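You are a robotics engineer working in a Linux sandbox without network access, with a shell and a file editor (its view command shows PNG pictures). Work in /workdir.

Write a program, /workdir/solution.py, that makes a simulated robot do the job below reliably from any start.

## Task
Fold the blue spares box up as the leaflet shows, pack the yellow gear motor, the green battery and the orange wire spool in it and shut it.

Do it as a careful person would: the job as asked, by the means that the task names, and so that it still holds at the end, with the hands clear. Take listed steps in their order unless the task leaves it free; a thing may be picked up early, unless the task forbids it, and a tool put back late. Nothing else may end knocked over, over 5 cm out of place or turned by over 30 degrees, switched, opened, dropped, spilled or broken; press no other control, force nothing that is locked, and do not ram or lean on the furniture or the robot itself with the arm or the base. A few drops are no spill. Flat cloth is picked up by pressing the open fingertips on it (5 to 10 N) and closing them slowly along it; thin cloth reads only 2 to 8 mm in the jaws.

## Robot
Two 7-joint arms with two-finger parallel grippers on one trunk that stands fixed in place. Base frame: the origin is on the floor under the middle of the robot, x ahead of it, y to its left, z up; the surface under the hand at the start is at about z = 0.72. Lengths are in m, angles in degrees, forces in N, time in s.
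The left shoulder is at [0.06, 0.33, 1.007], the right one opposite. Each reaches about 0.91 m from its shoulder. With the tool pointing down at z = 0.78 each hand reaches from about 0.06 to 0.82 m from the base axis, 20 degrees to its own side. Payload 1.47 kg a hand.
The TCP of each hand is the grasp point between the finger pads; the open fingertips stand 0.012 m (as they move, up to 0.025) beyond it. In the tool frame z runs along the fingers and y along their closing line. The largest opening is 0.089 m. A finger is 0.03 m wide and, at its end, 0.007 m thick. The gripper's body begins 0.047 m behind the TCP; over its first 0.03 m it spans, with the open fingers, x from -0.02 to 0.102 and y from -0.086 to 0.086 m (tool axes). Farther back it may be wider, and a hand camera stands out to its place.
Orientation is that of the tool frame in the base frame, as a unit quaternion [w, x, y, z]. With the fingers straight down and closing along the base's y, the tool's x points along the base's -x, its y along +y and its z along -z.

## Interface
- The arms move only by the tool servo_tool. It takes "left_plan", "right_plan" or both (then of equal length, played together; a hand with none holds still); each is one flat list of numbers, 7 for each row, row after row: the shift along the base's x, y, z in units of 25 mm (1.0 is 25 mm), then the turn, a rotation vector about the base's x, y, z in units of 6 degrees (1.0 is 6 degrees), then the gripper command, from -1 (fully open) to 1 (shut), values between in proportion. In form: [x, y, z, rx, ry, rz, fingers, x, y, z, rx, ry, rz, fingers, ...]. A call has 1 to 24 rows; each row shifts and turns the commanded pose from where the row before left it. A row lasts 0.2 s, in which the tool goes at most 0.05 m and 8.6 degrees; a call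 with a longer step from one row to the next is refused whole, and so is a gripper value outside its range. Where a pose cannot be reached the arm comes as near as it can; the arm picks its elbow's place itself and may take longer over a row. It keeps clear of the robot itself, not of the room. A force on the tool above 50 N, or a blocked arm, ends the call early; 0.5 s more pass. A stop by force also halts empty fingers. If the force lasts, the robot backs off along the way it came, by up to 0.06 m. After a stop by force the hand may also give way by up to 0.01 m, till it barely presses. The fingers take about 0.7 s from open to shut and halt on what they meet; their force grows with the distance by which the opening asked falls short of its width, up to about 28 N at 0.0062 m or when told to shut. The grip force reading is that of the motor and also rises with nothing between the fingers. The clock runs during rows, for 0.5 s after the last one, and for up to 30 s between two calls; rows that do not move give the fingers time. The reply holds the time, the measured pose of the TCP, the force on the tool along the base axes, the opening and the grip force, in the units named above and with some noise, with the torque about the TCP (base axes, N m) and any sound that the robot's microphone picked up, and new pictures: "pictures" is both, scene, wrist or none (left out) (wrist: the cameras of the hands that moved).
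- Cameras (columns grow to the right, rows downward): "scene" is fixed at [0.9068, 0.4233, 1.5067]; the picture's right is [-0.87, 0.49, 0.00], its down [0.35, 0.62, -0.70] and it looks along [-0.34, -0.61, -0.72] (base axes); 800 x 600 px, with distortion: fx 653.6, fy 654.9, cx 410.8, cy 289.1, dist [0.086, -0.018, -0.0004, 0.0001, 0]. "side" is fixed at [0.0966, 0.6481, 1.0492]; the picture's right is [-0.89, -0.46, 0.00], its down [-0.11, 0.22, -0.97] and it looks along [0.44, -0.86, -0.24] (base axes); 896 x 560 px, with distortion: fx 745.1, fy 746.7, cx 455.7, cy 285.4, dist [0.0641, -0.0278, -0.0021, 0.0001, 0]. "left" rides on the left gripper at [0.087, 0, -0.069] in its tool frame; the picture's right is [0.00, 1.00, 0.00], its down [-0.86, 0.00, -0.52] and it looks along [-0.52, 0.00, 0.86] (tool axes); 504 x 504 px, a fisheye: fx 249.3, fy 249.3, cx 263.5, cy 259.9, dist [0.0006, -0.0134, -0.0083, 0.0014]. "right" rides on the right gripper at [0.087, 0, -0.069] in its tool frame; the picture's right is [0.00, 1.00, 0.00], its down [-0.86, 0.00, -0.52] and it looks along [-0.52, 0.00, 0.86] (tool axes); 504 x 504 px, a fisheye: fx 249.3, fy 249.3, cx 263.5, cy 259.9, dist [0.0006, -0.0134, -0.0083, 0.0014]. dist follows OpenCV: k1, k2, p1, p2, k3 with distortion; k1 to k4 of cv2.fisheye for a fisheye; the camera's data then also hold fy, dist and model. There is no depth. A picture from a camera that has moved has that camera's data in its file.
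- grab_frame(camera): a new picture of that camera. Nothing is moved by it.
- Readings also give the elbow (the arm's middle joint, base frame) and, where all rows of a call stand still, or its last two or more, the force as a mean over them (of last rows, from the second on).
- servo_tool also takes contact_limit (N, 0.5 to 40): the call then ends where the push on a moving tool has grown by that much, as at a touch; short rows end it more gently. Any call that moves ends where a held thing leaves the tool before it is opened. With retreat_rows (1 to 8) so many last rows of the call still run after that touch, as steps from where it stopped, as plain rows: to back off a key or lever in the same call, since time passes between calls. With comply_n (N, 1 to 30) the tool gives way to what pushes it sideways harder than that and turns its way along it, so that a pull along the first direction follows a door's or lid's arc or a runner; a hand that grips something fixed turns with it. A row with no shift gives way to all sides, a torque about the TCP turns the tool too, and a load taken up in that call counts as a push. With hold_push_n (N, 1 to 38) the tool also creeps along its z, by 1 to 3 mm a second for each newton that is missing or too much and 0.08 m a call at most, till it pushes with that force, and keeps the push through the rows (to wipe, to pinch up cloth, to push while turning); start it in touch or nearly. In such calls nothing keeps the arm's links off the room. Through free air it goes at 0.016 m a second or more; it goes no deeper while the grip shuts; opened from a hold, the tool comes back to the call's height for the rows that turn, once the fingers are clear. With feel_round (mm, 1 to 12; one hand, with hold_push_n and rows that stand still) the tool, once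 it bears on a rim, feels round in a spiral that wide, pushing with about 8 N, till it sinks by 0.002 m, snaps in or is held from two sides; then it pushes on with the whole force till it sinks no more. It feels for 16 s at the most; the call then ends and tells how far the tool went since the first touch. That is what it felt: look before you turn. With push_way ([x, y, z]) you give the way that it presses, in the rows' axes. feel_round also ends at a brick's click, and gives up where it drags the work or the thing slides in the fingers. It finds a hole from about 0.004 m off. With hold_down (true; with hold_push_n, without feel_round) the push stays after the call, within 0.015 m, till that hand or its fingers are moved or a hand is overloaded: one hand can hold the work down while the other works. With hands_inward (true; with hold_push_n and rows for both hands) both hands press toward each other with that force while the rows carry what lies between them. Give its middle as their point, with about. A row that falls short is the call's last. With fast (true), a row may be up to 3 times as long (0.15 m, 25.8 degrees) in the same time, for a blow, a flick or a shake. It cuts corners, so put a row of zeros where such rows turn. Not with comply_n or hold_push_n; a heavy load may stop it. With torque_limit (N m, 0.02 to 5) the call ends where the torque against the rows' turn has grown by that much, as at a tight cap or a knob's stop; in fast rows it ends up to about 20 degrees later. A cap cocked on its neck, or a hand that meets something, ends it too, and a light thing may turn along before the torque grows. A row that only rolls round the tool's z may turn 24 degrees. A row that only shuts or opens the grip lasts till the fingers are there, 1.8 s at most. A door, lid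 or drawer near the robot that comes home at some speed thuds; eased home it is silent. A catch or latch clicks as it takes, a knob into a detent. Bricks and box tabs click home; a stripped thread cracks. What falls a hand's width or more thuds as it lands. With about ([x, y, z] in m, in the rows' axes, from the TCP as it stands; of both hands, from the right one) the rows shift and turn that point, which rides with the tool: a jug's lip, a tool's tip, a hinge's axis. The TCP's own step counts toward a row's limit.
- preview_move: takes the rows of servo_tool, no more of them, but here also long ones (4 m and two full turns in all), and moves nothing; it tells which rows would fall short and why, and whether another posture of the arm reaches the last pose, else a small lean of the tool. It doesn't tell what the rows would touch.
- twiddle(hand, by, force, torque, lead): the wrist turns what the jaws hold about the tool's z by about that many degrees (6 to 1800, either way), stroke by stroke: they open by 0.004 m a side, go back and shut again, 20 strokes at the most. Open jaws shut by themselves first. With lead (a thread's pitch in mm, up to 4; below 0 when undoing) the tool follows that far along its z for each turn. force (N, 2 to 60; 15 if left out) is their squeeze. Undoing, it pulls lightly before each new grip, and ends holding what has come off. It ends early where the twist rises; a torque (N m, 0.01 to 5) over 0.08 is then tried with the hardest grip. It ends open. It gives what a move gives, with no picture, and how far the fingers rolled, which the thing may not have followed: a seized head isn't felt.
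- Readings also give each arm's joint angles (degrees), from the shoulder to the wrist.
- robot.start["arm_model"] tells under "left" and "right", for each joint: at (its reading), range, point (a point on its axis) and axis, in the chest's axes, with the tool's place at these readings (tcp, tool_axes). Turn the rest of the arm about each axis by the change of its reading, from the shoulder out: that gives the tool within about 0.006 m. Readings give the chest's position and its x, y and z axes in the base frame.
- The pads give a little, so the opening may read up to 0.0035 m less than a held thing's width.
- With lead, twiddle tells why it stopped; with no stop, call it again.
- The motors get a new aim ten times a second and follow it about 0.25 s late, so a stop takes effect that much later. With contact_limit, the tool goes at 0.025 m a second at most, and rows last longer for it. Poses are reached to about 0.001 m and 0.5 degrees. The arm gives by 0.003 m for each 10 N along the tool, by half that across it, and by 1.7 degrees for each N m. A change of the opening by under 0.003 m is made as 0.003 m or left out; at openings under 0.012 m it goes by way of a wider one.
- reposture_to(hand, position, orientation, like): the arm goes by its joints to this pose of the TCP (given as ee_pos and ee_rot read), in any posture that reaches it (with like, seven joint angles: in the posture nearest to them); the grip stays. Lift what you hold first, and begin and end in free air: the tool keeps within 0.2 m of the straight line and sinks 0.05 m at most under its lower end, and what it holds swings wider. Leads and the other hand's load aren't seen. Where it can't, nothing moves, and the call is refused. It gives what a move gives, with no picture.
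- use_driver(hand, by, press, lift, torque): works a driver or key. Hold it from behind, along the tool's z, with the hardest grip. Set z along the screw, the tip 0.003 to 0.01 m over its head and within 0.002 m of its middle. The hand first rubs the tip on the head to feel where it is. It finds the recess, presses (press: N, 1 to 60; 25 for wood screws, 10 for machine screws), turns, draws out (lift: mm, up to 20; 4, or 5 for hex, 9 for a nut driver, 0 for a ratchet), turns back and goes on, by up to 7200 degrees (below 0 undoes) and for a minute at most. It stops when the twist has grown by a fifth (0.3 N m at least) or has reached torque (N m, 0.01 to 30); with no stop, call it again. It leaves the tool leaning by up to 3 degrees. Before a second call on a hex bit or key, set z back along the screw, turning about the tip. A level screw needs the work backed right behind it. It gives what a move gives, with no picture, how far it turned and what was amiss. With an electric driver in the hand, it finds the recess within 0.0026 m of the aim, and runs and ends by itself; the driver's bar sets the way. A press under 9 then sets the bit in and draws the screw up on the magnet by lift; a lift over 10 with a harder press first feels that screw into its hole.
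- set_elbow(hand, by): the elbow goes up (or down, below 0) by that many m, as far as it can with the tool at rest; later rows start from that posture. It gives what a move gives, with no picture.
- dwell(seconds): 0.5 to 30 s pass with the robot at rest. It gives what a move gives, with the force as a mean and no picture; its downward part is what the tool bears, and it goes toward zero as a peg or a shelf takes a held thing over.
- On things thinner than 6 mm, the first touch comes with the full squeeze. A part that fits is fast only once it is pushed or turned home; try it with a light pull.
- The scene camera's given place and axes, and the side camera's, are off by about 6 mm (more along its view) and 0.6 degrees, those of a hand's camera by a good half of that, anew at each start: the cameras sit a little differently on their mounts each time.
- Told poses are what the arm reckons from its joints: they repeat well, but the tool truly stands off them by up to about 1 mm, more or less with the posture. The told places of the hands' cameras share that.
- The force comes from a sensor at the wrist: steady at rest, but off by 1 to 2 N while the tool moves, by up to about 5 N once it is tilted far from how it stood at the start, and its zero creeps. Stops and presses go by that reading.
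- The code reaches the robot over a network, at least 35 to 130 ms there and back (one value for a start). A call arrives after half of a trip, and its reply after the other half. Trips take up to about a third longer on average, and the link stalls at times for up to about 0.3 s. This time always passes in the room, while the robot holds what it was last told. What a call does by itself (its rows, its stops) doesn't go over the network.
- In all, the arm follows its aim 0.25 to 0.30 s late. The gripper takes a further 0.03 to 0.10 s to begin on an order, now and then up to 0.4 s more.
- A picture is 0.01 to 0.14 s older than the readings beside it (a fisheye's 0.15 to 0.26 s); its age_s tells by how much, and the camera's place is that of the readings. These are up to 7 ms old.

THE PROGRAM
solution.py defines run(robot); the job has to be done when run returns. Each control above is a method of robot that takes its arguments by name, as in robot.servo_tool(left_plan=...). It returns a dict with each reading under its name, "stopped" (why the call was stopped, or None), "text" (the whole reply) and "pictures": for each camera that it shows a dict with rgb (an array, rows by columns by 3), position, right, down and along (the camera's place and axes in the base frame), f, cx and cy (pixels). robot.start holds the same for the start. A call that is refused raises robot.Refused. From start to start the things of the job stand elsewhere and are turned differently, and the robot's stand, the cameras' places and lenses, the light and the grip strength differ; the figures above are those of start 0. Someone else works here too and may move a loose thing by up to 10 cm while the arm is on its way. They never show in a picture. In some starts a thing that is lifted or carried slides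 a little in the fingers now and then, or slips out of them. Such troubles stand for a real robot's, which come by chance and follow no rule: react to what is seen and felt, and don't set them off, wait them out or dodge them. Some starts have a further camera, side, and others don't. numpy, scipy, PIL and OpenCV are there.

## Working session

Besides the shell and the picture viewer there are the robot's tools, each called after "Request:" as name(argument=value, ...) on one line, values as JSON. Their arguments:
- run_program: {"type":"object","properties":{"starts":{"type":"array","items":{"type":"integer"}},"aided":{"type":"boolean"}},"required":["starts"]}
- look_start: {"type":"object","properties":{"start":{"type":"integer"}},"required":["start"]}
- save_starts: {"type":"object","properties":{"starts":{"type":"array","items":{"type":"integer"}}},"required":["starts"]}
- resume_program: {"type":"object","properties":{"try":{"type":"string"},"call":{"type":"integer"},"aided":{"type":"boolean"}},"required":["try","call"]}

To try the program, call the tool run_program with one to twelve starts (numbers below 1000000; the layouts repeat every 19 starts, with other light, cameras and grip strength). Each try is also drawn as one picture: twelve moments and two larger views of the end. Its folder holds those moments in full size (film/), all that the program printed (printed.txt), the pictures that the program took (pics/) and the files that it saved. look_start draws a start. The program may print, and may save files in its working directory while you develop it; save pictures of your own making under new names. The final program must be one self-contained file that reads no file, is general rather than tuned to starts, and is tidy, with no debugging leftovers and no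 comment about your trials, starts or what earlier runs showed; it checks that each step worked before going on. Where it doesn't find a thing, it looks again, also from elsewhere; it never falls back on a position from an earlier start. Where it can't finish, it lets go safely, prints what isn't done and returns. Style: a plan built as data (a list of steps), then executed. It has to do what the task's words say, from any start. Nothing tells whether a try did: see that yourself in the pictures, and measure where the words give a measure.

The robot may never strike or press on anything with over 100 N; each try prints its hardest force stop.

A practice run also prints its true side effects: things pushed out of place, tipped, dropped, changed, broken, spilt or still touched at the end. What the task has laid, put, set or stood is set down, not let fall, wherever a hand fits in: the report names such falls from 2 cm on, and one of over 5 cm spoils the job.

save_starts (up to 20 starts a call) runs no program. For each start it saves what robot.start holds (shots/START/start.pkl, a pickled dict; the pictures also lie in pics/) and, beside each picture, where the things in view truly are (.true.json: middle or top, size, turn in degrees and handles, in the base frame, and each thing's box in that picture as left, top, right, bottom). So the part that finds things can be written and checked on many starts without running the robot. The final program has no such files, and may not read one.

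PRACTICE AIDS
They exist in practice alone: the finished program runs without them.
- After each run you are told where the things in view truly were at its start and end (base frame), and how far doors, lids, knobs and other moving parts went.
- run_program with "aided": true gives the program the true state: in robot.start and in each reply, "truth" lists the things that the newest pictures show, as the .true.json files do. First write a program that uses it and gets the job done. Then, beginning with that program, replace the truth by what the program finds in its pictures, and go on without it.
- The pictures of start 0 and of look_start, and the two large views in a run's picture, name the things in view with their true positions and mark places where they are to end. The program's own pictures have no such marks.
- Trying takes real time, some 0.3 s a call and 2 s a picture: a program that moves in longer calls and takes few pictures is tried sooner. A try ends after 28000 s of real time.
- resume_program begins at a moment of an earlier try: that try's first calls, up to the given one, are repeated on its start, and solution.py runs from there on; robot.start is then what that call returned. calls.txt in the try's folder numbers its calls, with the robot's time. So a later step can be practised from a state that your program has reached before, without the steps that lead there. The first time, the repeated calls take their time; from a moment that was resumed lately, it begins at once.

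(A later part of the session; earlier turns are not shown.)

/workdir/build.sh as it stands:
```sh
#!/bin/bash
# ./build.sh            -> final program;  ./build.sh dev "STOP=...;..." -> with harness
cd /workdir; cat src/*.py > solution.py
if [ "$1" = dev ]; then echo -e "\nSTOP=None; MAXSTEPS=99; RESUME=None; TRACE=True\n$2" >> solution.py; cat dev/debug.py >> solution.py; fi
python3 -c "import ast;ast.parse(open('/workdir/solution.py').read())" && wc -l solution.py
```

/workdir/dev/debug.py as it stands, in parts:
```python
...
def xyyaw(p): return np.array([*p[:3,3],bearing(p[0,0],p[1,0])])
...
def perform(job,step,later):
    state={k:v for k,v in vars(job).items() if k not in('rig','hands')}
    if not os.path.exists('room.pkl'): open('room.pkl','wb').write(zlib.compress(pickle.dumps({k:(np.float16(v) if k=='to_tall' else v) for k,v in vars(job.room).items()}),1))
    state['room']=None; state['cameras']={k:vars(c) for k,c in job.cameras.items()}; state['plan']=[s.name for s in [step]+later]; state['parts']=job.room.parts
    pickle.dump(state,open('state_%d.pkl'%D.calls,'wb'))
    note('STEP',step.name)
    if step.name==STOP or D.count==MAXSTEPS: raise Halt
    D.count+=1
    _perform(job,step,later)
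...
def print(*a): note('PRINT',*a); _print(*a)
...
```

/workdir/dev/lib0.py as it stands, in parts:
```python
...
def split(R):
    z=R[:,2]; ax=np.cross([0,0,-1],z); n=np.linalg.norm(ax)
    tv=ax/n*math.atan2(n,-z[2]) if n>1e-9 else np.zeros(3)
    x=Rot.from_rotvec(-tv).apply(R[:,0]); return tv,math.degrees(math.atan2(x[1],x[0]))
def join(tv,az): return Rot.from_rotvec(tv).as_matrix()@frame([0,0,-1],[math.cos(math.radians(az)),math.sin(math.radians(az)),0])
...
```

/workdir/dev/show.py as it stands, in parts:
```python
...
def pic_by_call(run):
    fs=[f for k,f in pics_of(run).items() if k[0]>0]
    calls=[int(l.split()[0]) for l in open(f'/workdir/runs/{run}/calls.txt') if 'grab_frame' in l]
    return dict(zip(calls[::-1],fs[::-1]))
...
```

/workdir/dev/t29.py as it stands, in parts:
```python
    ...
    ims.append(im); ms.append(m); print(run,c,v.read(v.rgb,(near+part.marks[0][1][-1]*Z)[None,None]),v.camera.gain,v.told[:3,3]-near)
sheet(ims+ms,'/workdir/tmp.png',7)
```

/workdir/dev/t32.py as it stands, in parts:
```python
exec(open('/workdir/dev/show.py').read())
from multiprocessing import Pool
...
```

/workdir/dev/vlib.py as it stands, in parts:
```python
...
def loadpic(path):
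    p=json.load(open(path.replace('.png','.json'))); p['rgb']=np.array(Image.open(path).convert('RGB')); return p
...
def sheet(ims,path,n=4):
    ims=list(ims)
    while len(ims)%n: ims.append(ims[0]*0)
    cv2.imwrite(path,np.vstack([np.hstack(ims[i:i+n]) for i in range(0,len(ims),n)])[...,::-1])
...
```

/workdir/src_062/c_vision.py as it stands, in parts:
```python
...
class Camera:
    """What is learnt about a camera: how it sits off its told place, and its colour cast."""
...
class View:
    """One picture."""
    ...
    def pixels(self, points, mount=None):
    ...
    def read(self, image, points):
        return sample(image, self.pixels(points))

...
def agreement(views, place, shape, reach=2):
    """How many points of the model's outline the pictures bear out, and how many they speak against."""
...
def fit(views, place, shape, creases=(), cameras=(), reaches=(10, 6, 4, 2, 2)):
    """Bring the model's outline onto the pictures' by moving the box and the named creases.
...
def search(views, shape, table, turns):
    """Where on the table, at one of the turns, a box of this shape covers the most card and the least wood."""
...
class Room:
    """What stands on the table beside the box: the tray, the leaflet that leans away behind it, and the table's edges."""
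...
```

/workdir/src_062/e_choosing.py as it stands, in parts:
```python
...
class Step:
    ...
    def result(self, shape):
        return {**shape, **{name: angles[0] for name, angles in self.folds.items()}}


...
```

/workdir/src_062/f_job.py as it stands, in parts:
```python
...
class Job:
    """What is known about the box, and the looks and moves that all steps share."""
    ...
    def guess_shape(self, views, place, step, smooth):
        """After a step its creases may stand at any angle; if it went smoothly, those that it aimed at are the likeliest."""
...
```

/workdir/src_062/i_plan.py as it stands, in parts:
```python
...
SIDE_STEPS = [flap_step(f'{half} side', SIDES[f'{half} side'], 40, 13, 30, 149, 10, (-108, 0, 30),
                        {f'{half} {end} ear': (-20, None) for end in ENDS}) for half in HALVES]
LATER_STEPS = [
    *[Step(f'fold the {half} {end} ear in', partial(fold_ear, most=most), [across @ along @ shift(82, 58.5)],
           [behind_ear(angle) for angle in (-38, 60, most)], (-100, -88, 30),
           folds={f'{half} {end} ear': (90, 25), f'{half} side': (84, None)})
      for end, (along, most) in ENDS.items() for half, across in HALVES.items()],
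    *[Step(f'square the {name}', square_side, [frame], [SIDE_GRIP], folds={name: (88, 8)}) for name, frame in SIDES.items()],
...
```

```bash
cd /workdir; ls runs/062_start110; sed -n '300,503p' runs/062_start110/calls.txt | awk '{printf "%s:%s:%s ",$1,$2,substr($4,1,5)} END {print ""}'; cat dev/show.py
```

```text
calls.txt
film
film.png
pics
printed.txt
solution.py
300:502.5:servo 301:503.9:servo 302:505.2:servo 303:506.6:servo 304:508.0:servo 305:511.4:repos 306:512.6:servo 307:513.8:servo 308:516.4:servo 309:517.4:servo 310:519.1:servo 311:520.5:servo 312:521.9:servo 313:523.3:servo 314:524.7:servo 315:526.0:servo 316:527.5:servo 317:528.9:servo 318:530.3:servo 319:531.7:servo 320:533.3:servo 321:536.1:servo 322:537.5:servo 323:538.9:servo 324:540.3:servo 325:541.7:servo 326:543.3:servo 327:544.7:servo 328:546.1:servo 329:547.5:servo 330:548.9:servo 331:550.3:servo 332:552.5:servo 333:554.6:servo 334:556.0:servo 335:557.4:servo 336:558.8:servo 337:560.0:servo 338:561.4:servo 339:563.0:servo 340:564.4:servo 341:565.8:servo 342:567.2:servo 343:568.6:servo 344:570.0:servo 345:571.4:servo 346:572.8:servo 347:574.2:servo 348:575.6:servo 349:581.0:servo 350:586.4:servo 351:587.4:servo 352:588.8:servo 353:590.1:servo 354:591.5:servo 355:592.9:servo 356:594.3:servo 357:595.7:servo 358:597.9:servo 359:598.9:servo 360:600.7:servo 361:604.7:repos 362:606.9:repos 363:608.5:servo 364:610.5:servo 365:611.7:servo 366:612.9:servo 367:614.1:servo 368:615.3:servo 369:616.5:servo 370:617.7:servo 371:618.9:servo 372:620.1:servo 373:621.5:servo 374:622.5:servo 375:624.1:servo 376:625.1:servo 377:627.3:repos 378:630.8:repos 379:631.9:dwell 380:631.9:grab_ 381:632.0:grab_ 382:632.1:grab_ 383:638.6:repos 384:639.6:servo 385:639.6:grab_ 386:640.9:servo 387:643.3:servo 388:645.0:servo 389:646.4:servo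 390:647.8:servo 391:649.2:servo 392:650.6:servo 393:654.0:repos 394:655.0:servo 395:656.4:servo 396:659.0:servo 397:660.0:servo 398:661.6:servo 399:663.0:servo 400:664.4:servo 401:665.8:servo 402:667.1:servo 403:668.5:servo 404:669.9:servo 405:671.3:servo 406:672.7:servo 407:674.2:servo 408:675.6:servo 409:677.2:servo 410:678.2:servo 411:679.8:servo 412:683.8:repos 413:687.2:repos 414:688.3:dwell 415:688.3:grab_ 416:688.4:grab_ 417:688.5:grab_ 418:695.2:repos 419:698.9:repos 420:700.3:servo 421:700.3:grab_ 422:701.6:servo 423:703.8:servo 424:705.8:servo 425:707.4:servo 426:709.0:servo 427:710.6:servo 428:714.3:repos 429:715.8:repos 430:716.8:dwell 431:716.9:grab_ 432:717.0:grab_ 433:717.0:grab_ 434:721.3:repos 435:722.7:servo 436:722.8:grab_ 437:724.0:servo 438:726.4:servo 439:728.2:servo 440:729.6:servo 441:731.0:servo 442:732.4:servo 443:733.8:servo 444:737.2:repos 445:738.2:servo 446:739.4:servo 447:742.0:servo 448:743.0:servo 449:744.6:servo 450:746.0:servo 451:747.4:servo 452:748.8:servo 453:750.2:servo 454:751.6:servo 455:753.0:servo 456:754.4:servo 457:755.8:servo 458:757.2:servo 459:758.6:servo 460:760.2:servo 461:761.2:servo 462:762.8:servo 463:766.9:repos 464:770.3:repos 465:771.4:dwell 466:771.4:grab_ 467:771.5:grab_ 468:771.6:grab_ 469:780.3:repos 470:781.3:servo 471:781.3:grab_ 472:782.6:servo 473:785.0:servo 474:786.6:servo 475:788.0:servo 476:789.4:servo 477:790.8:servo 478:792.2:servo 479:795.6:repos 480:796.6:servo 481:797.8:servo 482:800.4:servo 483:801.4:servo 484:803.0:servo 485:804.4:servo 486:805.8:servo 487:807.2:servo 488:808.6:servo 489:810.0:servo 490:811.4:servo 491:812.8:servo 492:814.2:servo 493:815.6:servo 494:817.0:servo 495:818.6:servo 496:819.6:servo 497:821.2:servo 498:825.3:repos 499:828.7:repos 500:829.8:dwell 501:829.8:grab_ 502:829.9:grab_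 503:830.0:grab_ 
exec(open('/workdir/dev/vlib.py').read())
import sys
def looks(run):
    f=open(f'/workdir/runs/{run}/looks.pkl','rb'); L=[]
    while True:
        try: L.append(pickle.load(f))
        except EOFError: return L
def cams_of(run):
    st=pickle.load(open(sorted(glob.glob(f'/workdir/runs/{run}/state_*.pkl'))[0],'rb')); C={}
    for k,c in st['cameras'].items(): C[k]=Camera(); vars(C[k]).update(c)
    P=pic_by_call(run)
    for c in sorted(P)[:3]:
        cam=C[P[c][:-4].split('_')[-1]]; cam.gain=None; m=cam.mount; cam.mount=SAME; View(cam,loadpic(P[c])); cam.mount=m
    return C
def pics_of(run):
    fs=sorted(glob.glob(f'/workdir/runs/{run}/pics/*.png'),key=lambda f:int(os.path.basename(f).split('_')[0]))
    return {(int(os.path.basename(f).split('_')[0]),os.path.basename(f)[:-4].split('_')[1]):f for f in fs}
def pic_by_call(run):
    fs=[f for k,f in pics_of(run).items() if k[0]>0]
    calls=[int(l.split()[0]) for l in open(f'/workdir/runs/{run}/calls.txt') if 'grab_frame' in l]
    return dict(zip(calls[::-1],fs[::-1]))
def look_views(run,L,C,P):
    pics=L['pics'] if L['kind']=='look' else L['pics'][-1:]
    if not all(n in P and P[n].endswith(c+'.png') for n,c in pics): return None
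    return [View(C[c],loadpic(P[n])) for n,c in pics]
```

View /workdir/runs/062_start110/film.png

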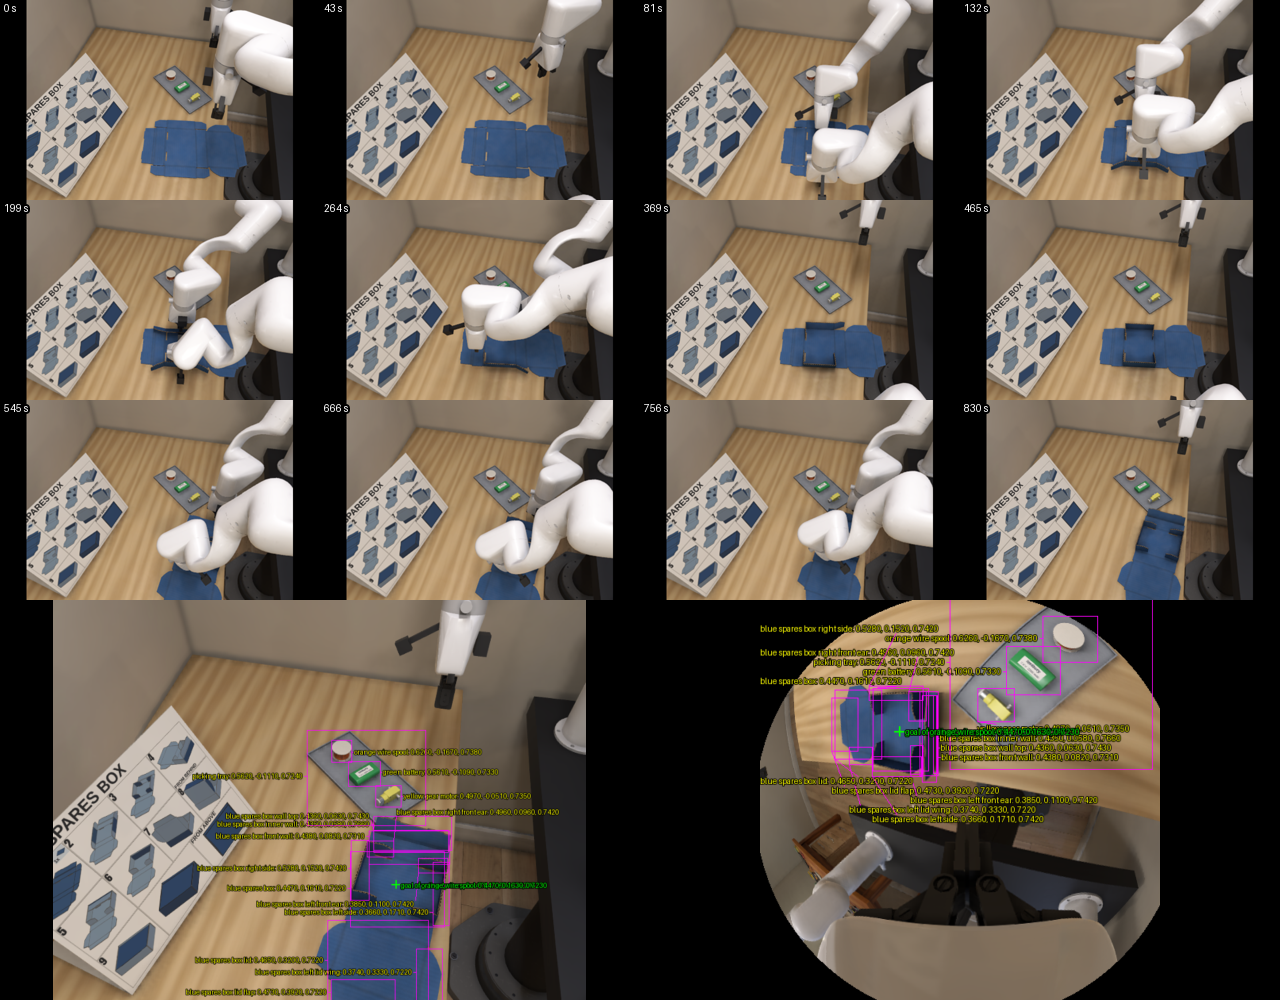

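```bash
cd /workdir && grep -n grab runs/062_start110/calls.txt | awk '{printf "%s ",$1}' | sed 's/[0-9]*://g'; echo; python3 - <<'EOF'
import sys; sys.argv=['x']
exec(open('/workdir/dev/show.py').read())
P=pic_by_call('062_start110'); calls=sorted(P); i=calls.index(380)
sel=calls[i-4:i+4]; print(sel)
ims=[]
for c in sel:
    v=View(Camera(),loadpic(P[c])); p=v.pixels(np.array([[440.,110,740]]))[0]; r=110
    im=cv2.warpAffine(v.lens['rgb'],np.float32([[250/r,0,250-p[0]*250/r],[0,250/r,250-p[1]*250/r]]),(500,500),flags=cv2.INTER_CUBIC)
    ims.append(cv2.putText(im,str(c),(5,20),0,0.6,(255,255,0),2))
sheet(ims,'/workdir/tmp.png',4)
EOF
```

```text
5 6 7 10 11 12 15 18 21 24 31 34 37 40 44 90 91 92 95 141 142 143 146 168 169 170 173 195 196 197 200 222 223 224 227 248 249 250 253 262 263 264 267 276 277 278 282 292 293 294 297 380 381 382 385 415 416 417 421 431 432 433 436 466 467 468 471 501 502 503 
[292, 293, 294, 297, 380, 381, 382, 385]
```

View /workdir/tmp.png

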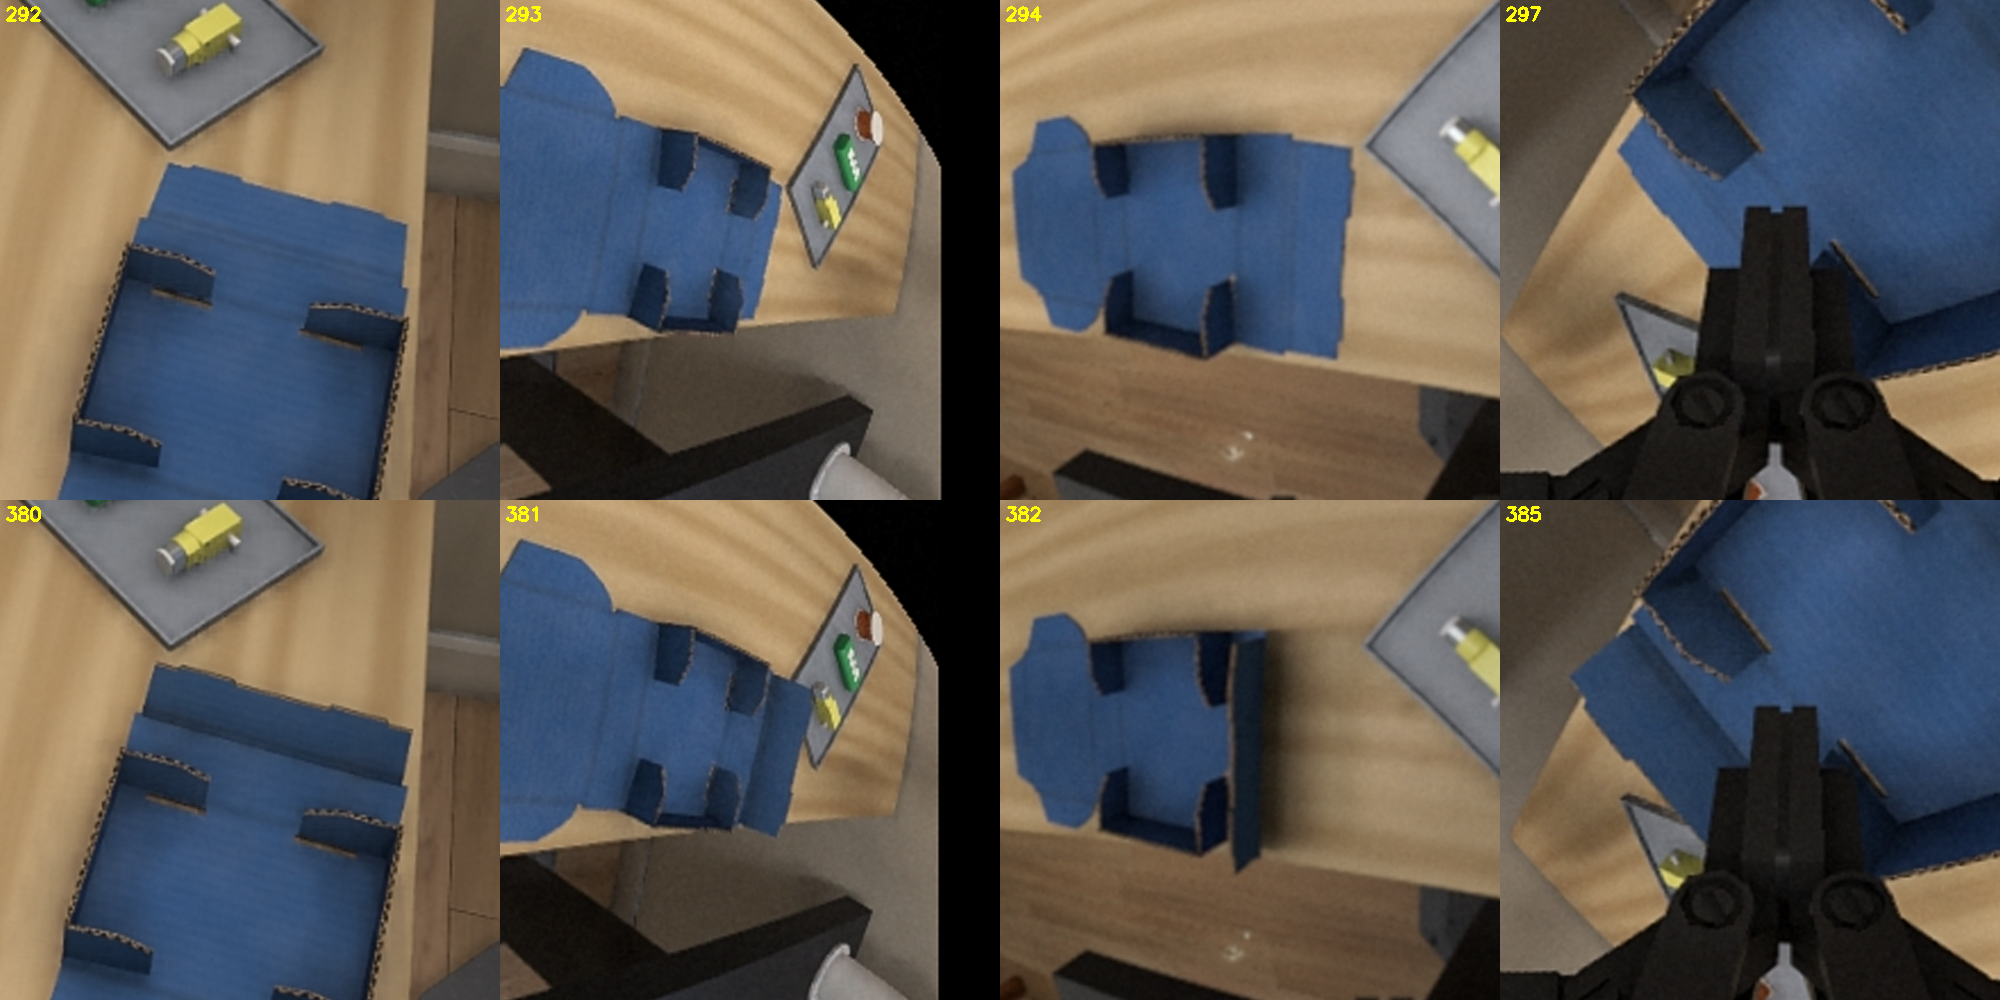

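```bash
cd /workdir && grep -h "PRINT" runs/05[5-9]_*/log.txt runs/061_*/log.txt | sed 's/^ *[0-9]* *[0-9]* PRINT //' | sed 's/[0-9]\+ degrees/N degrees/' | sort | uniq -c | sort -rn | head -50; grep -l "PRINT roll" runs/05[7-9]_*/log.txt runs/061_*/log.txt; cat > dev/t45.py <<'EOF'
import re,sys,glob,numpy as np
def steps(run):
    L=[l.split() for l in open(f'/workdir/runs/{run}/log.txt') if ' STEP ' in l or ' END ' in l]
    return [(' '.join(a[3:]),int(a[0]),int(b[0])) for a,b in zip(L,L[1:])]
def trace(run,lo,hi):
    out=[]
    for l in open(f'/workdir/runs/{run}/trace.txt'):
        m=re.match(r'(\d+) (\S+) (\w) (\d+) c-\[(.*?)\] c\+\[(.*?)\] F\[(.*?)\] g(\S+) ?(\w*)',l)
        if lo<int(m[1])<=hi: out.append((int(m[1]),m[3],int(m[4]),*(np.array(m[k].split(),float) for k in (5,6,7)),m[9]))
    return out
if __name__=='__main__':
  for d in sorted(glob.glob('/workdir/runs/'+sys.argv[1]+'*')):
    run=d.split('/')[-1]
    for n,lo,hi in steps(run):
        if n.startswith('roll'):
            T=trace(run,lo,hi); i=max(k for k,t in enumerate(T) if t[2]==24 and k<len(T)-5 and abs(t[3][0])<70); side=T[i][1]
            while T[i-1][2]==24: i-=1
            W=[t for t in T[:i] if t[1]==side]
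            ups=sum(a[3][2]>b[3][2]+8 and b[3][2]<4 for a,b in zip(W,W[1:]))
            e=W[-1]; print(run,'returns',ups,'end',e[3][::2],'r %.0f'%np.hypot(*e[3][::2]),'F',e[5][::2],'|',' '.join('(%.0f,%.0f F%.0f,%.0f)'%(*t[4][::2],*t[5][::2]) for t in T[i:i+12] if t[1]==side and abs(t[4][0])<70))
EOF
python3 dev/t45.py 061_; python3 dev/t45.py 058_
```

```text
     23 fold the back wall up: the back wall is stuck
     16 pack the orange wire spool: the orange wire spool is not where it was
      9 roll the front wall over and lock it: the edge of the flap was not felt
      5 pack the orange wire spool: the box is not where it was
      5 fold the back wall up: the box is not where it was
      4 roll the front wall over and lock it: the inner wall does not go home
      4 pack the yellow gear motor: the yellow gear motor is not where it was
      4 pack the orange wire spool: reposture_to was refused: it found no way there; nothing moved
      4 pack the green battery: the box is not where it was
      4 fold the left wing: the box is not where it was
      4 fold the left back ear in: reposture_to was refused: it found no way there; nothing moved
      4 fold the back wall up: the fingers slipped off the edge of the flap
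      4 Stopped because the orange wire spool is not where it was. Not done: pack the orange wire spool; shut the lid
      3 fold the tuck: the right arm was stopped: stopped in row 4 (right hand): the arm was blocked (hand on something outside); the commanded pose is now the measured one
      3 fold the left side: the left side stands at N degrees
      3 fold the back wall up: the back wall stands at -N degrees
      2 roll the front wall over and lock it: the fingers slipped off the edge of the flap
      2 roll the front wall over and lock it: reposture_to was refused: it found no way there; nothing moved
      2 pack the yellow gear motor: reposture_to was refused: it found no way there; nothing moved
      2 pack the orange wire spool: the fingers did not shut on the orange wire spool
      2 fold the left side: the right arm was stopped: stopped (right hand): the force on the tool passed its limit at 50 N (the readings are from after the stop); the commanded pose is now the measured one
      2 fold the left side: reposture_to was refused: it found no way there; nothing moved
      2 Stopped because the edge of the flap was not felt. Not done: roll the front wall over and lock it; fold the back wall up; lay the lid back; fold the right wing; fold the left wing; fold the tuck; stand the back wall up again; pack the yellow gear motor; pack the green battery; pack the orange wire spool; shut the lid
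      2 Stopped because the back wall is stuck. Not done: fold the back wall up; lay the lid back; fold the right wing; fold the left wing; fold the tuck; stand the back wall up again; pack the yellow gear motor; pack the green battery; pack the orange wire spool; shut the lid
      1 shut the lid: the tuck does not go in
      1 roll the front wall over and lock it: the right arm was stopped: stopped in row 4 (right hand): the arm was blocked; the commanded pose is now the measured one
      1 roll the front wall over and lock it: the right arm was stopped: stopped in row 19 (right hand): the force on the tool passed its limit at 55 N (the readings are from after the stop); the commanded pose is now the measured one
      1 roll the front wall over and lock it: the left arm was stopped: stopped in row 21 (left hand): the force on the tool passed its limit at 58 N (the readings are from after the stop); the commanded pose is now the measured one
      1 roll the front wall over and lock it: the box is not where it was
      1 pack the yellow gear motor: the right arm was stopped: stopped in row 9 (right hand): the held thing left the tool; the commanded pose is now the measured one
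      1 pack the yellow gear motor: the right arm was stopped: stopped in row 16 (right hand): the held thing left the tool; the commanded pose is now the measured one
      1 pack the yellow gear motor: the part does not come to rest where it should
      1 pack the yellow gear motor: the fingers do not go round the yellow gear motor
      1 pack the orange wire spool: the right arm was stopped: stopped in row 5 (right hand): the held thing left the tool; the commanded pose is now the measured one
      1 pack the orange wire spool: the right arm was stopped: stopped in row 21 (right hand): the held thing left the tool; the commanded pose is now the measured one
      1 pack the orange wire spool: the orange wire spool does not lie in its place
      1 pack the orange wire spool: the left arm was stopped: stopped in row 13 (left hand): the held thing left the tool; the commanded pose is now the measured one
      1 fold the tuck: the tuck stands at N degrees
      1 fold the right wing: the fingers slipped off the edge of the flap
      1 fold the right side: the left arm was stopped: stopped in row 9 (left hand): the force on the tool passed its limit at 50 N (the readings are from after the stop); the commanded pose is now the measured one
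      1 fold the right side: the fingers slipped off the edge of the flap
      1 fold the left side: the right arm was stopped: stopped in row 9 (right hand): the force on the tool passed its limit at 50 N (the readings are from after the stop); the commanded pose is now the measured one
      1 fold the left side: the left arm was stopped: stopped in row 3 (left hand): the force on the tool passed its limit at 52 N (the readings are from after the stop) (hand on the other arm); the commanded pose is now the measured one
      1 find the blank: the pictures do not agree on where the blank lies
      1 Stopped because the yellow gear motor is not where it was. Not done: pack the yellow gear motor; pack the green battery; pack the orange wire spool; shut the lid
      1 Stopped because the right arm was stopped: stopped in row 4 (right hand): the arm was blocked (hand on something outside); the commanded pose is now the measured one. Not done: fold the tuck; stand the back wall up again; pack the yellow gear motor; pack the green battery; pack the orange wire spool; shut the lid
      1 Stopped because the left arm was stopped: stopped in row 3 (left hand): the force on the tool passed its limit at 52 N (the readings are from after the stop) (hand on the other arm); the commanded pose is now the measured one. Not done: fold the left side; fold the right side; fold the right front ear in; fold the left front ear in; fold the right back ear in; fold the left back ear in; square the right side; square the left side; roll the front wall over and lock it; fold the back wall up; lay the lid back; fold the right wing; fold the left wing; fold the tuck; stand the back wall up again; pack the yellow gear motor; pack the green battery; pack the orange wire spool; shut the lid
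      1 Stopped because the box is not where it was. Not done: roll the front wall over and lock it; fold the back wall up; lay the lid back; fold the right wing; fold the left wing; fold the tuck; stand the back wall up again; pack the yellow gear motor; pack the green battery; pack the orange wire spool; shut the lid
      1 Stopped because the box is not where it was. Not done: pack the green battery; pack the orange wire spool; shut the lid
      1 Stopped because the box is not where it was. Not done: fold the left wing; fold the tuck; stand the back wall up again; pack the yellow gear motor; pack the green battery; pack the orange wire spool; shut the lid
runs/057_start20/log.txt
runs/057_start24/log.txt
runs/057_start27/log.txt
061_start43 returns 1 end [47.7 66.9] r 82 F [3.3 1.6] | (10,58 F6,3) (-26,9 F-2,3) (-26,9 F-2,3) (-25,8 F-3,2) (-23,9 F-6,2) (-22,9 F-10,-1) (-21,9 F-13,-1) (-20,10 F-15,-1) (-19,10 F-18,-1) (-16,12 F-16,3) (-14,12 F-19,2) (-12,12 F-20,2)
061_start44 returns 1 end [48.1 65.8] r 82 F [3.  1.2] | (10,57 F5,3) (-27,8 F-2,3) (-27,7 F-2,3) (-25,7 F-4,2) (-23,7 F-6,1) (-22,8 F-9,-1) (-22,8 F-12,-0) (-21,8 F-15,1) (-20,8 F-17,-1) (-16,9 F-17,2) (-14,9 F-18,3) (-12,9 F-19,2)
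061_start45 returns 1 end [46.8 65.1] r 80 F [3.  1.5] | (12,58 F6,3) (-27,9 F-2,3) (-27,8 F-2,3) (-25,8 F-4,2) (-24,8 F-6,3) (-22,8 F-7,1) (-22,8 F-11,-0) (-22,8 F-14,1) (-21,8 F-16,0) (-19,8 F-18,0) (-17,9 F-18,4) (-14,10 F-18,2)
061_start46 returns 1 end [45.1 64.9] r 79 F [2.6 1. ] | (9,59 F5,3) (-28,9 F-2,3) (-28,8 F-2,3) (-25,7 F-3,1) (-24,8 F-5,1) (-22,8 F-7,0) (-22,9 F-10,0) (-21,9 F-13,-0) (-20,10 F-16,-0) (-20,10 F-18,-0) (-16,12 F-20,1) (-16,12 F-19,4)
061_start47 returns 1 end [47.5 65.3] r 81 F [2.6 1.9] | (11,59 F5,3) (-28,7 F-2,3) (-28,7 F-3,2) (-25,6 F-4,2) (-24,6 F-5,2) (-23,6 F-7,0) (-23,7 F-10,1) (-22,7 F-14,0) (-21,7 F-15,0) (-18,8 F-16,1) (-16,8 F-16,1) (-15,8 F-17,2)
061_start48 returns 1 end [46.7 65.4] r 80 F [2.7 1.3] | (9,58 F5,3) (-27,10 F-2,3) (-27,9 F-2,3) (-25,8 F-4,1) (-23,9 F-5,2) (-22,9 F-9,0) (-22,10 F-12,-0) (-21,10 F-14,-0) (-19,11 F-17,-0) (-18,10 F-20,-0) (-16,11 F-19,2) (-14,12 F-20,2)
061_start49 returns 1 end [47.8 65.6] r 81 F [3.1 1.8] | (10,58 F6,3) (-28,7 F-3,2) (-28,6 F-3,2) (-25,6 F-4,2) (-24,6 F-6,1) (-23,6 F-8,-1) (-22,6 F-12,-0) (-22,6 F-15,-1) (-21,6 F-17,-0) (-18,7 F-16,4) (-15,7 F-17,3) (-12,7 F-17,3)
061_start51 returns 1 end [44.8 65.1] r 79 F [2.8 1.4] | (9,58 F5,3) (-28,7 F-3,2) (-26,6 F-3,1) (-25,6 F-5,2) (-24,6 F-6,3) (-24,6 F-8,1) (-23,6 F-11,2) (-22,6 F-13,2) (-22,6 F-15,2) (-21,6 F-17,2) (-16,8 F-16,3) (-15,8 F-17,4)
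061_start55 returns 1 end [45.5 65.7] r 80 F [3.1 1.5] | (9,57 F5,3) (-27,8 F-2,3) (-26,7 F-3,2) (-24,7 F-5,2) (-23,7 F-6,2) (-23,7 F-9,0) (-22,7 F-11,-0) (-22,7 F-14,0) (-22,7 F-16,-0) (-18,8 F-17,2) (-16,8 F-17,2) (-14,8 F-17,2)
061_start56 returns 1 end [46.  65.2] r 80 F [2.6 2. ] | (11,58 F6,3) (-27,8 F-3,3) (-26,8 F-3,3) (-25,7 F-4,2) (-23,7 F-6,2) (-23,7 F-8,1) (-22,8 F-11,-0) (-22,8 F-14,-0) (-21,8 F-16,0) (-20,8 F-18,-0) (-17,10 F-18,3) (-14,10 F-19,2)
061_start60 returns 1 end [47.1 65.9] r 81 F [3.1 1.7] | (10,58 F5,3) (-28,9 F-2,3) (-28,9 F-2,3) (-25,8 F-4,1) (-23,8 F-6,2) (-22,8 F-8,-0) (-22,8 F-11,-0) (-21,9 F-14,-1) (-20,9 F-16,-0) (-19,9 F-18,-1) (-16,10 F-18,3) (-14,11 F-18,3)
061_start61 returns 1 end [46.8 64.5] r 80 F [2.9 1.3] | (12,57 F6,3) (-28,6 F-3,2) (-27,6 F-2,2) (-26,6 F-4,2) (-24,6 F-6,2) (-23,6 F-8,2) (-23,6 F-11,-0) (-22,6 F-13,1) (-22,6 F-16,0) (-18,7 F-17,1) (-16,7 F-16,2) (-14,7 F-17,2)
058_start31 returns 1 end [45.3 65.3] r 79 F [2.8 1.3] | (10,59 F5,3) (-28,9 F-2,3) (-28,8 F-2,3) (-25,7 F-4,1) (-24,7 F-6,1) (-23,8 F-8,0) (-22,8 F-10,0) (-22,8 F-12,0) (-21,9 F-15,0) (-20,9 F-17,1) (-17,10 F-16,3) (-15,10 F-18,2)
058_start32 returns 1 end [45.5 65.3] r 80 F [2.9 1.3] | (10,57 F5,4) (-27,8 F-2,3) (-25,7 F-3,2) (-24,7 F-5,2) (-23,7 F-6,2) (-23,7 F-9,2) (-22,8 F-11,0) (-22,7 F-14,0) (-21,8 F-16,-0) (-20,7 F-18,1) (-16,9 F-16,3) (-14,9 F-18,2)
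058_start33 returns 2 end [48.7 65.9] r 82 F [3.2 1.3] | (10,58 F5,4) (-27,8 F-2,3) (-27,8 F-2,3) (-25,7 F-4,2) (-23,8 F-5,1) (-22,8 F-10,-0) (-22,8 F-13,0) (-21,9 F-15,0) (-20,9 F-17,-0) (-17,11 F-16,4) (-15,11 F-18,2) (-13,11 F-19,3)
058_start34 returns 1 end [44.5 62.9] r 77 F [2.7 0.9] | (8,58 F5,3) (-28,8 F-2,3) (-28,8 F-2,3) (-25,7 F-4,1) (-23,8 F-6,2) (-22,8 F-9,-0) (-22,9 F-12,-0) (-21,10 F-15,0) (-20,10 F-18,-0) (-17,10 F-17,1) (-15,11 F-18,2) (-13,11 F-20,2)
058_start35 returns 1 end [45.  65.7] r 80 F [2.9 0.8] | (7,58 F4,3) (-28,8 F-2,3) (-25,7 F-3,1) (-24,8 F-5,0) (-23,8 F-6,1) (-22,8 F-9,-0) (-22,8 F-11,1) (-21,8 F-14,0) (-21,9 F-16,-0) (-20,9 F-19,1) (-16,10 F-18,2) (-14,10 F-18,2)
058_start36 returns 1 end [44.8 64.8] r 79 F [2.8 1.4] | (11,57 F5,4) (-27,9 F-2,3) (-25,8 F-3,3) (-24,8 F-5,0) (-23,8 F-6,2) (-22,8 F-9,1) (-22,8 F-12,0) (-22,8 F-14,-0) (-21,8 F-17,-0) (-20,8 F-18,0) (-17,10 F-18,4) (-14,10 F-18,3)
058_start38 returns 1 end [46.1 65.7] r 80 F [2.8 1.5] | (10,59 F6,3) (-28,6 F-3,2) (-27,6 F-3,2) (-26,6 F-4,1) (-24,6 F-6,2) (-23,6 F-8,0) (-23,6 F-11,0) (-22,6 F-14,-0) (-21,6 F-16,-0) (-18,7 F-15,2) (-16,8 F-16,2) (-14,7 F-17,2)
058_start39 returns 1 end [44.8 62.1] r 77 F [2.8 1.3] | (5,57 F4,3) (-28,8 F-2,3) (-26,7 F-4,1) (-24,8 F-5,1) (-23,8 F-8,-0) (-22,8 F-11,-0) (-22,9 F-13,0) (-20,9 F-16,-0) (-19,10 F-19,-1) (-17,12 F-17,5) (-15,12 F-20,3) (-12,12 F-21,2)
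058_start40 returns 1 end [48.4 63.8] r 80 F [2.8 0.8] | (9,58 F5,3) (-26,8 F-2,3) (-26,7 F-2,3) (-25,7 F-5,1) (-23,7 F-6,3) (-22,8 F-10,-0) (-22,8 F-14,-0) (-21,8 F-16,1) (-19,8 F-17,0) (-17,10 F-20,2) (-15,10 F-20,5) (-12,10 F-20,4)
058_start41 returns 1 end [45.5 64.5] r 79 F [3.2 1.2] | (9,58 F6,3) (-28,6 F-3,2) (-26,5 F-4,2) (-24,6 F-5,1) (-23,6 F-8,2) (-23,6 F-10,3) (-22,6 F-12,1) (-22,6 F-15,1) (-21,6 F-17,0) (-17,7 F-16,4) (-15,7 F-16,2) (-12,7 F-17,2)
058_start42 returns 1 end [46.9 66.4] r 81 F [3.  1.5] | (11,59 F6,3) (-27,8 F-2,3) (-27,8 F-2,3) (-25,7 F-4,2) (-24,7 F-6,1) (-23,8 F-8,0) (-22,7 F-11,0) (-22,8 F-14,-0) (-22,8 F-16,0) (-19,8 F-18,-0) (-16,8 F-17,2) (-13,8 F-17,2)
```

```bash
cd /workdir && cat > dev/mkstate.py <<'EOF'
"""mkstate.py run call 'step name' [retry]: rebuild a harness state from the pictures of a final-build run; call = last picture of a look"""
import sys,zlib
run,call,name=sys.argv[1],int(sys.argv[2]),sys.argv[3]; retry=len(sys.argv)>4; sys.argv=['x']
exec(open('/workdir/dev/show.py').read())
P=pic_by_call(run); calls=sorted(P); C={k:Camera() for k in ('scene','left','right')}
def view(c): return View(C[P[c][:-4].split('_')[-1]],loadpic(P[c]))
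[view(c) for c in calls[:3]]
V=[view(c) for c in calls[3:14]]
place=search(V,{},720.,range(0,360,3)); place=fit(V,place,{},cameras=list(C.values()),reaches=(12,8,5,3,2,2))[0]
print('survey',xyyaw(place),agreement(V,place,{})); room=Room(V,place)
every=SIDE_STEPS+LATER_STEPS; k=[s.name for s in every].index(name); shape={}
for s in every[:k]: shape=s.result(shape)
i=calls.index(call); V=[view(c) for c in calls[i-2:i+1]]
place=fit(V,search(V,shape,720.,range(0,360,4)),shape,reaches=(10,6,4))[0]
if retry:
    class J: pass
    J.shape=shape; shape=Job.guess_shape(J,V,place,every[k],False); print('guess',shape)
place,shape=fit(V,place,shape,list(shape),reaches=(5,3,2,2)); print(xyyaw(place),agreement(V,place,shape),{k:round(v) for k,v in shape.items()})
d=f'/workdir/runs/{run}/'
open(d+'room.pkl','wb').write(zlib.compress(pickle.dumps({k:(np.float16(v) if k=='to_tall' else v) for k,v in vars(room).items()}),1))
pickle.dump(dict(cameras={k:vars(c) for k,c in C.items()},place=place,shape=shape,room=None,hover=110,packed=[s.part for s in every[:k] if s.part],plan=[s.name for s in every[k:]],parts=room.parts),open(d+f'state_{call}.pkl','wb'))
t=[float(l.split()[1]) for l in open(d+'calls.txt') if l.split()[0]==str(call)][0]
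open(d+'log.txt','a').write(f'{call} {t} STEP {name}\n')
EOF
python3 dev/mkstate.py 062_start110 294 'roll the front wall over and lock it'; python3 dev/mkstate.py 062_start110 382 'roll the front wall over and lock it' retry
./build.sh dev "RESUME=[('062_start110',294)]; MAXSTEPS=1"
```

```text
1645 solution.pyTraceback (most recent call last):
  File "/workdir/dev/mkstate.py", line 5, in <module>
    P=pic_by_call(run); calls=sorted(P); C={k:Camera() for k in ('scene','left','right')}
  File "<string>", line 20, in pic_by_call
FileNotFoundError: [Errno 2] No such file or directory: '/workdir/runs/<function run at 0x7faed1ebf920>/calls.txt'
Traceback (most recent call last):
  File "/workdir/dev/mkstate.py", line 5, in <module>
    P=pic_by_call(run); calls=sorted(P); C={k:Camera() for k in ('scene','left','right')}
  File "<string>", line 20, in pic_by_call
FileNotFoundError: [Errno 2] No such file or directory: '/workdir/runs/<function run at 0x7f25081c7920>/calls.txt'
```

Request:
resume_program(try="062_start110", call=294, aided=true)

```text
start 110: the program ran to its end; ended at 492 s after 0 calls; force stops 0; side effects: none; picture: runs/063_start110/film.png
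truly, at the start (base frame, m): blue spares box middle [0.517, 0.193, 0.721], turned 99.0 degrees; yellow gear motor middle [0.497, -0.051, 0.735], turned -41.0 degrees; blue spares box inside top [0.515, 0.193, 0.723], turned 99.0 degrees; green battery middle [0.561, -0.109, 0.733], turned -131.0 degrees; orange wire spool middle [0.626, -0.167, 0.738], turned -131.0 degrees; picking tray middle [0.562, -0.111, 0.724], turned -131.0 degrees; blue spares box back wall middle [0.436, 0.181, 0.721], turned to -0.0 degrees (shut 90.0, open 0.0); blue spares box lid middle [0.36, 0.169, 0.721], turned to -0.0 degrees (shut 90.0, open 0.0); blue spares box right back ear middle [0.421, 0.282, 0.721], turned to 0.0 degrees (shut 90.0, open 0.0); blue spares box right lid wing middle [0.343, 0.26, 0.721], turned to 0.0 degrees (shut 90.0, open 0.0); blue spares box left back ear middle [0.452, 0.08, 0.721], turned to 0.0 degrees (shut 90.0, open 0.0); blue spares box left lid wing middle [0.371, 0.078, 0.721], turned to 0.0 degrees (shut 90.0, open 0.0); blue spares box right side middle [0.502, 0.294, 0.721], turned to 0.0 degrees (shut 90.0, open 0.0); blue spares box lid flap middle [0.288, 0.159, 0.721], turned to -0.0 degrees (shut 90.0, open 0.0); blue spares box left side middle [0.532, 0.092, 0.721], turned to -0.0 degrees (shut 90.0, open 0.0); blue spares box front wall middle [0.599, 0.205, 0.721], turned to -0.0 degrees (shut 90.0, open 0.0)
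truly, at the end (base frame, m): blue spares box middle [0.442, 0.196, 0.721], turned -6.0 degrees; yellow gear motor middle [0.497, -0.051, 0.735], turned -41.0 degrees; blue spares box inside top [0.443, 0.198, 0.723], turned -6.0 degrees; green battery middle [0.561, -0.109, 0.733], turned -131.0 degrees; orange wire spool middle [0.626, -0.167, 0.738], turned -131.0 degrees; picking tray middle [0.562, -0.111, 0.724], turned -131.0 degrees; blue spares box lid flap middle [0.465, 0.427, 0.722], turned to -0.0 degrees (shut 90.0, open 0.0); blue spares box inner wall middle [0.43, 0.067, 0.722], turned to -0.0 degrees (shut 90.0, open 0.0); blue spares box wall top middle [0.432, 0.091, 0.722], turned to -0.0 degrees (shut 90.0, open 0.0); blue spares box front wall middle [0.434, 0.114, 0.722], turned to 0.1 degrees (shut 90.0, open 0.0); blue spares box right front ear middle [0.492, 0.132, 0.742], turned to 87.4 degrees (shut 90.0, open 0.0); blue spares box left front ear middle [0.381, 0.145, 0.742], turned to 91.4 degrees (shut 90.0, open 0.0); blue spares box left lid wing middle [0.367, 0.366, 0.722], turned to 0.0 degrees (shut 90.0, open 0.0); blue spares box lid middle [0.458, 0.355, 0.722], turned to 0.0 degrees (shut 90.0, open 0.0); blue spares box right lid wing middle [0.55, 0.348, 0.722], turned to 0.4 degrees (shut 90.0, open 0.0); blue spares box right side middle [0.524, 0.188, 0.742], turned to 89.9 degrees (shut 90.0, open 0.0)
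truly, parts that move: blue spares box back wall turns from 90 (shut) to 0 (open) degrees: -0 at the start, -0 to 0.2 on the way, 0 at the end; blue spares box lid turns from 90 (shut) to 0 (open) degrees: -0 at the start, -0.1 to -0 on the way, 0 at the end; blue spares box right back ear turns from 90 (shut) to 0 (open) degrees: 0 at the start, -49.2 to 163.4 on the way, 95.7 at the end; blue spares box right lid wing turns from 90 (shut) to 0 (open) degrees: 0 at the start, 0 to 0.4 on the way, 0.4 at the end; blue spares box left back ear turns from 90 (shut) to 0 (open) degrees: 0 at the start, -48.2 to 163.5 on the way, 96.6 at the end; blue spares box left lid wing turns from 90 (shut) to 0 (open) degrees: 0 at the start, 0 to 0 on the way, 0 at the end; blue spares box right side turns from 90 (shut) to 0 (open) degrees: 0 at the start, 0 to 151.7 on the way, 89.9 at the end; blue spares box lid flap turns from 90 (shut) to 0 (open) degrees: -0 at the start, -0 to -0 on the way, -0 at the end
^^^^^^^^^^^^^^^^^^^^^^^^^^^^^^^^^^^^^^^^^^^^^^^^^^^^^^^^^^^^^^^^^^^^^^^^^^^^^^^^^^^^^^
  File "solution.py", line 1631, in <lambda>
    d,n=min(RESUME,key=lambda r:abs(D.t-[float(l.split()[1]) for l in open(f'/workdir/runs/{r[0]}/log.txt') if ' STEP ' in l and int(l.split()[0])==r[1]][0])); note('resume',d,n); D.calls=n; job=Job(spy); st=pickle.load(open(f'/workdir/runs/{d}/state_{n}.pkl','rb'))
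                                                                      ~~~~^^^^^^^^^^^^^^^^^^^^^^^^^^^^^^^^^
FileNotFoundError: [Errno 2] No such file or directory: '/workdir/runs/062_start110/log.txt'
```

```bash
cd /workdir && sed -i "s/^run,call,name=/RUN,call,name=/; s/pic_by_call(run)/pic_by_call(RUN)/; s#runs/{run}/#runs/{RUN}/#" dev/mkstate.py && python3 dev/mkstate.py 062_start110 294 'roll the front wall over and lock it' && python3 dev/mkstate.py 062_start110 382 'roll the front wall over and lock it' retry
```

```text
survey [516.91 192.75 720.    98.51] [2452.    3.]
[442.73 196.29 720.    -5.76] [662.   1.] {'right side': 90, 'right front ear': 91, 'right back ear': 89, 'left side': 90, 'left front ear': 92, 'left back ear': 89}
survey [516.91 192.75 720.    98.51] [2452.    3.]
guess {'right side': 88, 'right front ear': 90, 'right back ear': 90, 'left side': 88, 'left front ear': 90, 'left back ear': 90, 'front wall': np.float64(24.0), 'wall top': np.float64(36.0), 'inner wall': np.float64(24.0)}
[446.23 201.8  720.    -6.28] [662.   1.] {'right side': 90, 'right front ear': 91, 'right back ear': 91, 'left side': 90, 'left front ear': 92, 'left back ear': 90, 'front wall': 26, 'wall top': 31, 'inner wall': 22}
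```

Request:
resume_program(try="062_start110", call=294, aided=true)

```text
start 110: the program ran to its end; ended at 607 s after 70 calls; force stops 0; side effects: none; picture: runs/064_start110/film.png
truly, at the start (base frame, m): blue spares box middle [0.517, 0.193, 0.721], turned 99.0 degrees; yellow gear motor middle [0.497, -0.051, 0.735], turned -41.0 degrees; blue spares box inside top [0.515, 0.193, 0.723], turned 99.0 degrees; green battery middle [0.561, -0.109, 0.733], turned -131.0 degrees; orange wire spool middle [0.626, -0.167, 0.738], turned -131.0 degrees; picking tray middle [0.562, -0.111, 0.724], turned -131.0 degrees; blue spares box back wall middle [0.436, 0.181, 0.721], turned to -0.0 degrees (shut 90.0, open 0.0); blue spares box lid middle [0.36, 0.169, 0.721], turned to -0.0 degrees (shut 90.0, open 0.0); blue spares box right back ear middle [0.421, 0.282, 0.721], turned to 0.0 degrees (shut 90.0, open 0.0); blue spares box right lid wing middle [0.343, 0.26, 0.721], turned to 0.0 degrees (shut 90.0, open 0.0); blue spares box left back ear middle [0.452, 0.08, 0.721], turned to 0.0 degrees (shut 90.0, open 0.0); blue spares box left lid wing middle [0.371, 0.078, 0.721], turned to 0.0 degrees (shut 90.0, open 0.0); blue spares box right side middle [0.502, 0.294, 0.721], turned to 0.0 degrees (shut 90.0, open 0.0); blue spares box lid flap middle [0.288, 0.159, 0.721], turned to -0.0 degrees (shut 90.0, open 0.0); blue spares box left side middle [0.532, 0.092, 0.721], turned to -0.0 degrees (shut 90.0, open 0.0); blue spares box front wall middle [0.599, 0.205, 0.721], turned to -0.0 degrees (shut 90.0, open 0.0)
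truly, at the end (base frame, m): blue spares box middle [0.443, 0.195, 0.721], turned -4.0 degrees; yellow gear motor middle [0.497, -0.051, 0.735], turned -41.0 degrees; blue spares box inside top [0.443, 0.197, 0.723], turned -4.0 degrees; green battery middle [0.561, -0.109, 0.733], turned -131.0 degrees; orange wire spool middle [0.626, -0.167, 0.738], turned -131.0 degrees; picking tray middle [0.562, -0.111, 0.724], turned -131.0 degrees; blue spares box lid flap middle [0.46, 0.426, 0.722], turned to -0.0 degrees (shut 90.0, open 0.0); blue spares box wall top middle [0.438, 0.137, 0.763], turned to 81.6 degrees (shut 90.0, open 0.0); blue spares box front wall middle [0.438, 0.133, 0.742], turned to 89.3 degrees (shut 90.0, open 0.0); blue spares box inner wall middle [0.439, 0.14, 0.743], turned to 97.3 degrees (shut 90.0, open 0.0); blue spares box left front ear middle [0.383, 0.141, 0.742], turned to 89.5 degrees (shut 90.0, open 0.0); blue spares box right front ear middle [0.494, 0.133, 0.742], turned to 89.5 degrees (shut 90.0, open 0.0); blue spares box left lid wing middle [0.363, 0.363, 0.722], turned to 0.0 degrees (shut 90.0, open 0.0); blue spares box lid middle [0.454, 0.354, 0.722], turned to -0.0 degrees (shut 90.0, open 0.0); blue spares box right lid wing middle [0.546, 0.35, 0.722], turned to 0.3 degrees (shut 90.0, open 0.0); blue spares box left side middle [0.362, 0.201, 0.742], turned to 91.0 degrees (shut 90.0, open 0.0)
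truly, parts that move: blue spares box back wall turns from 90 (shut) to 0 (open) degrees: -0 at the start, -0 to 0.4 on the way, 0 at the end; blue spares box lid turns from 90 (shut) to 0 (open) degrees: -0 at the start, -0.1 to -0 on the way, -0 at the end; blue spares box right back ear turns from 90 (shut) to 0 (open) degrees: 0 at the start, 0 to 95.7 on the way, 95.6 at the end; blue spares box right lid wing turns from 90 (shut) to 0 (open) degrees: 0 at the start, 0 to 0.4 on the way, 0.3 at the end; blue spares box left back ear turns from 90 (shut) to 0 (open) degrees: 0 at the start, 0 to 96.6 on the way, 96.5 at the end; blue spares box left lid wing turns from 90 (shut) to 0 (open) degrees: 0 at the start, 0 to 0 on the way, 0 at the end; blue spares box right side turns from 90 (shut) to 0 (open) degrees: 0 at the start, 0 to 90.8 on the way, 90.6 at the end; blue spares box lid flap turns from 90 (shut) to 0 (open) degrees: -0 at the start, -0 to -0 on the way, -0 at the end
```

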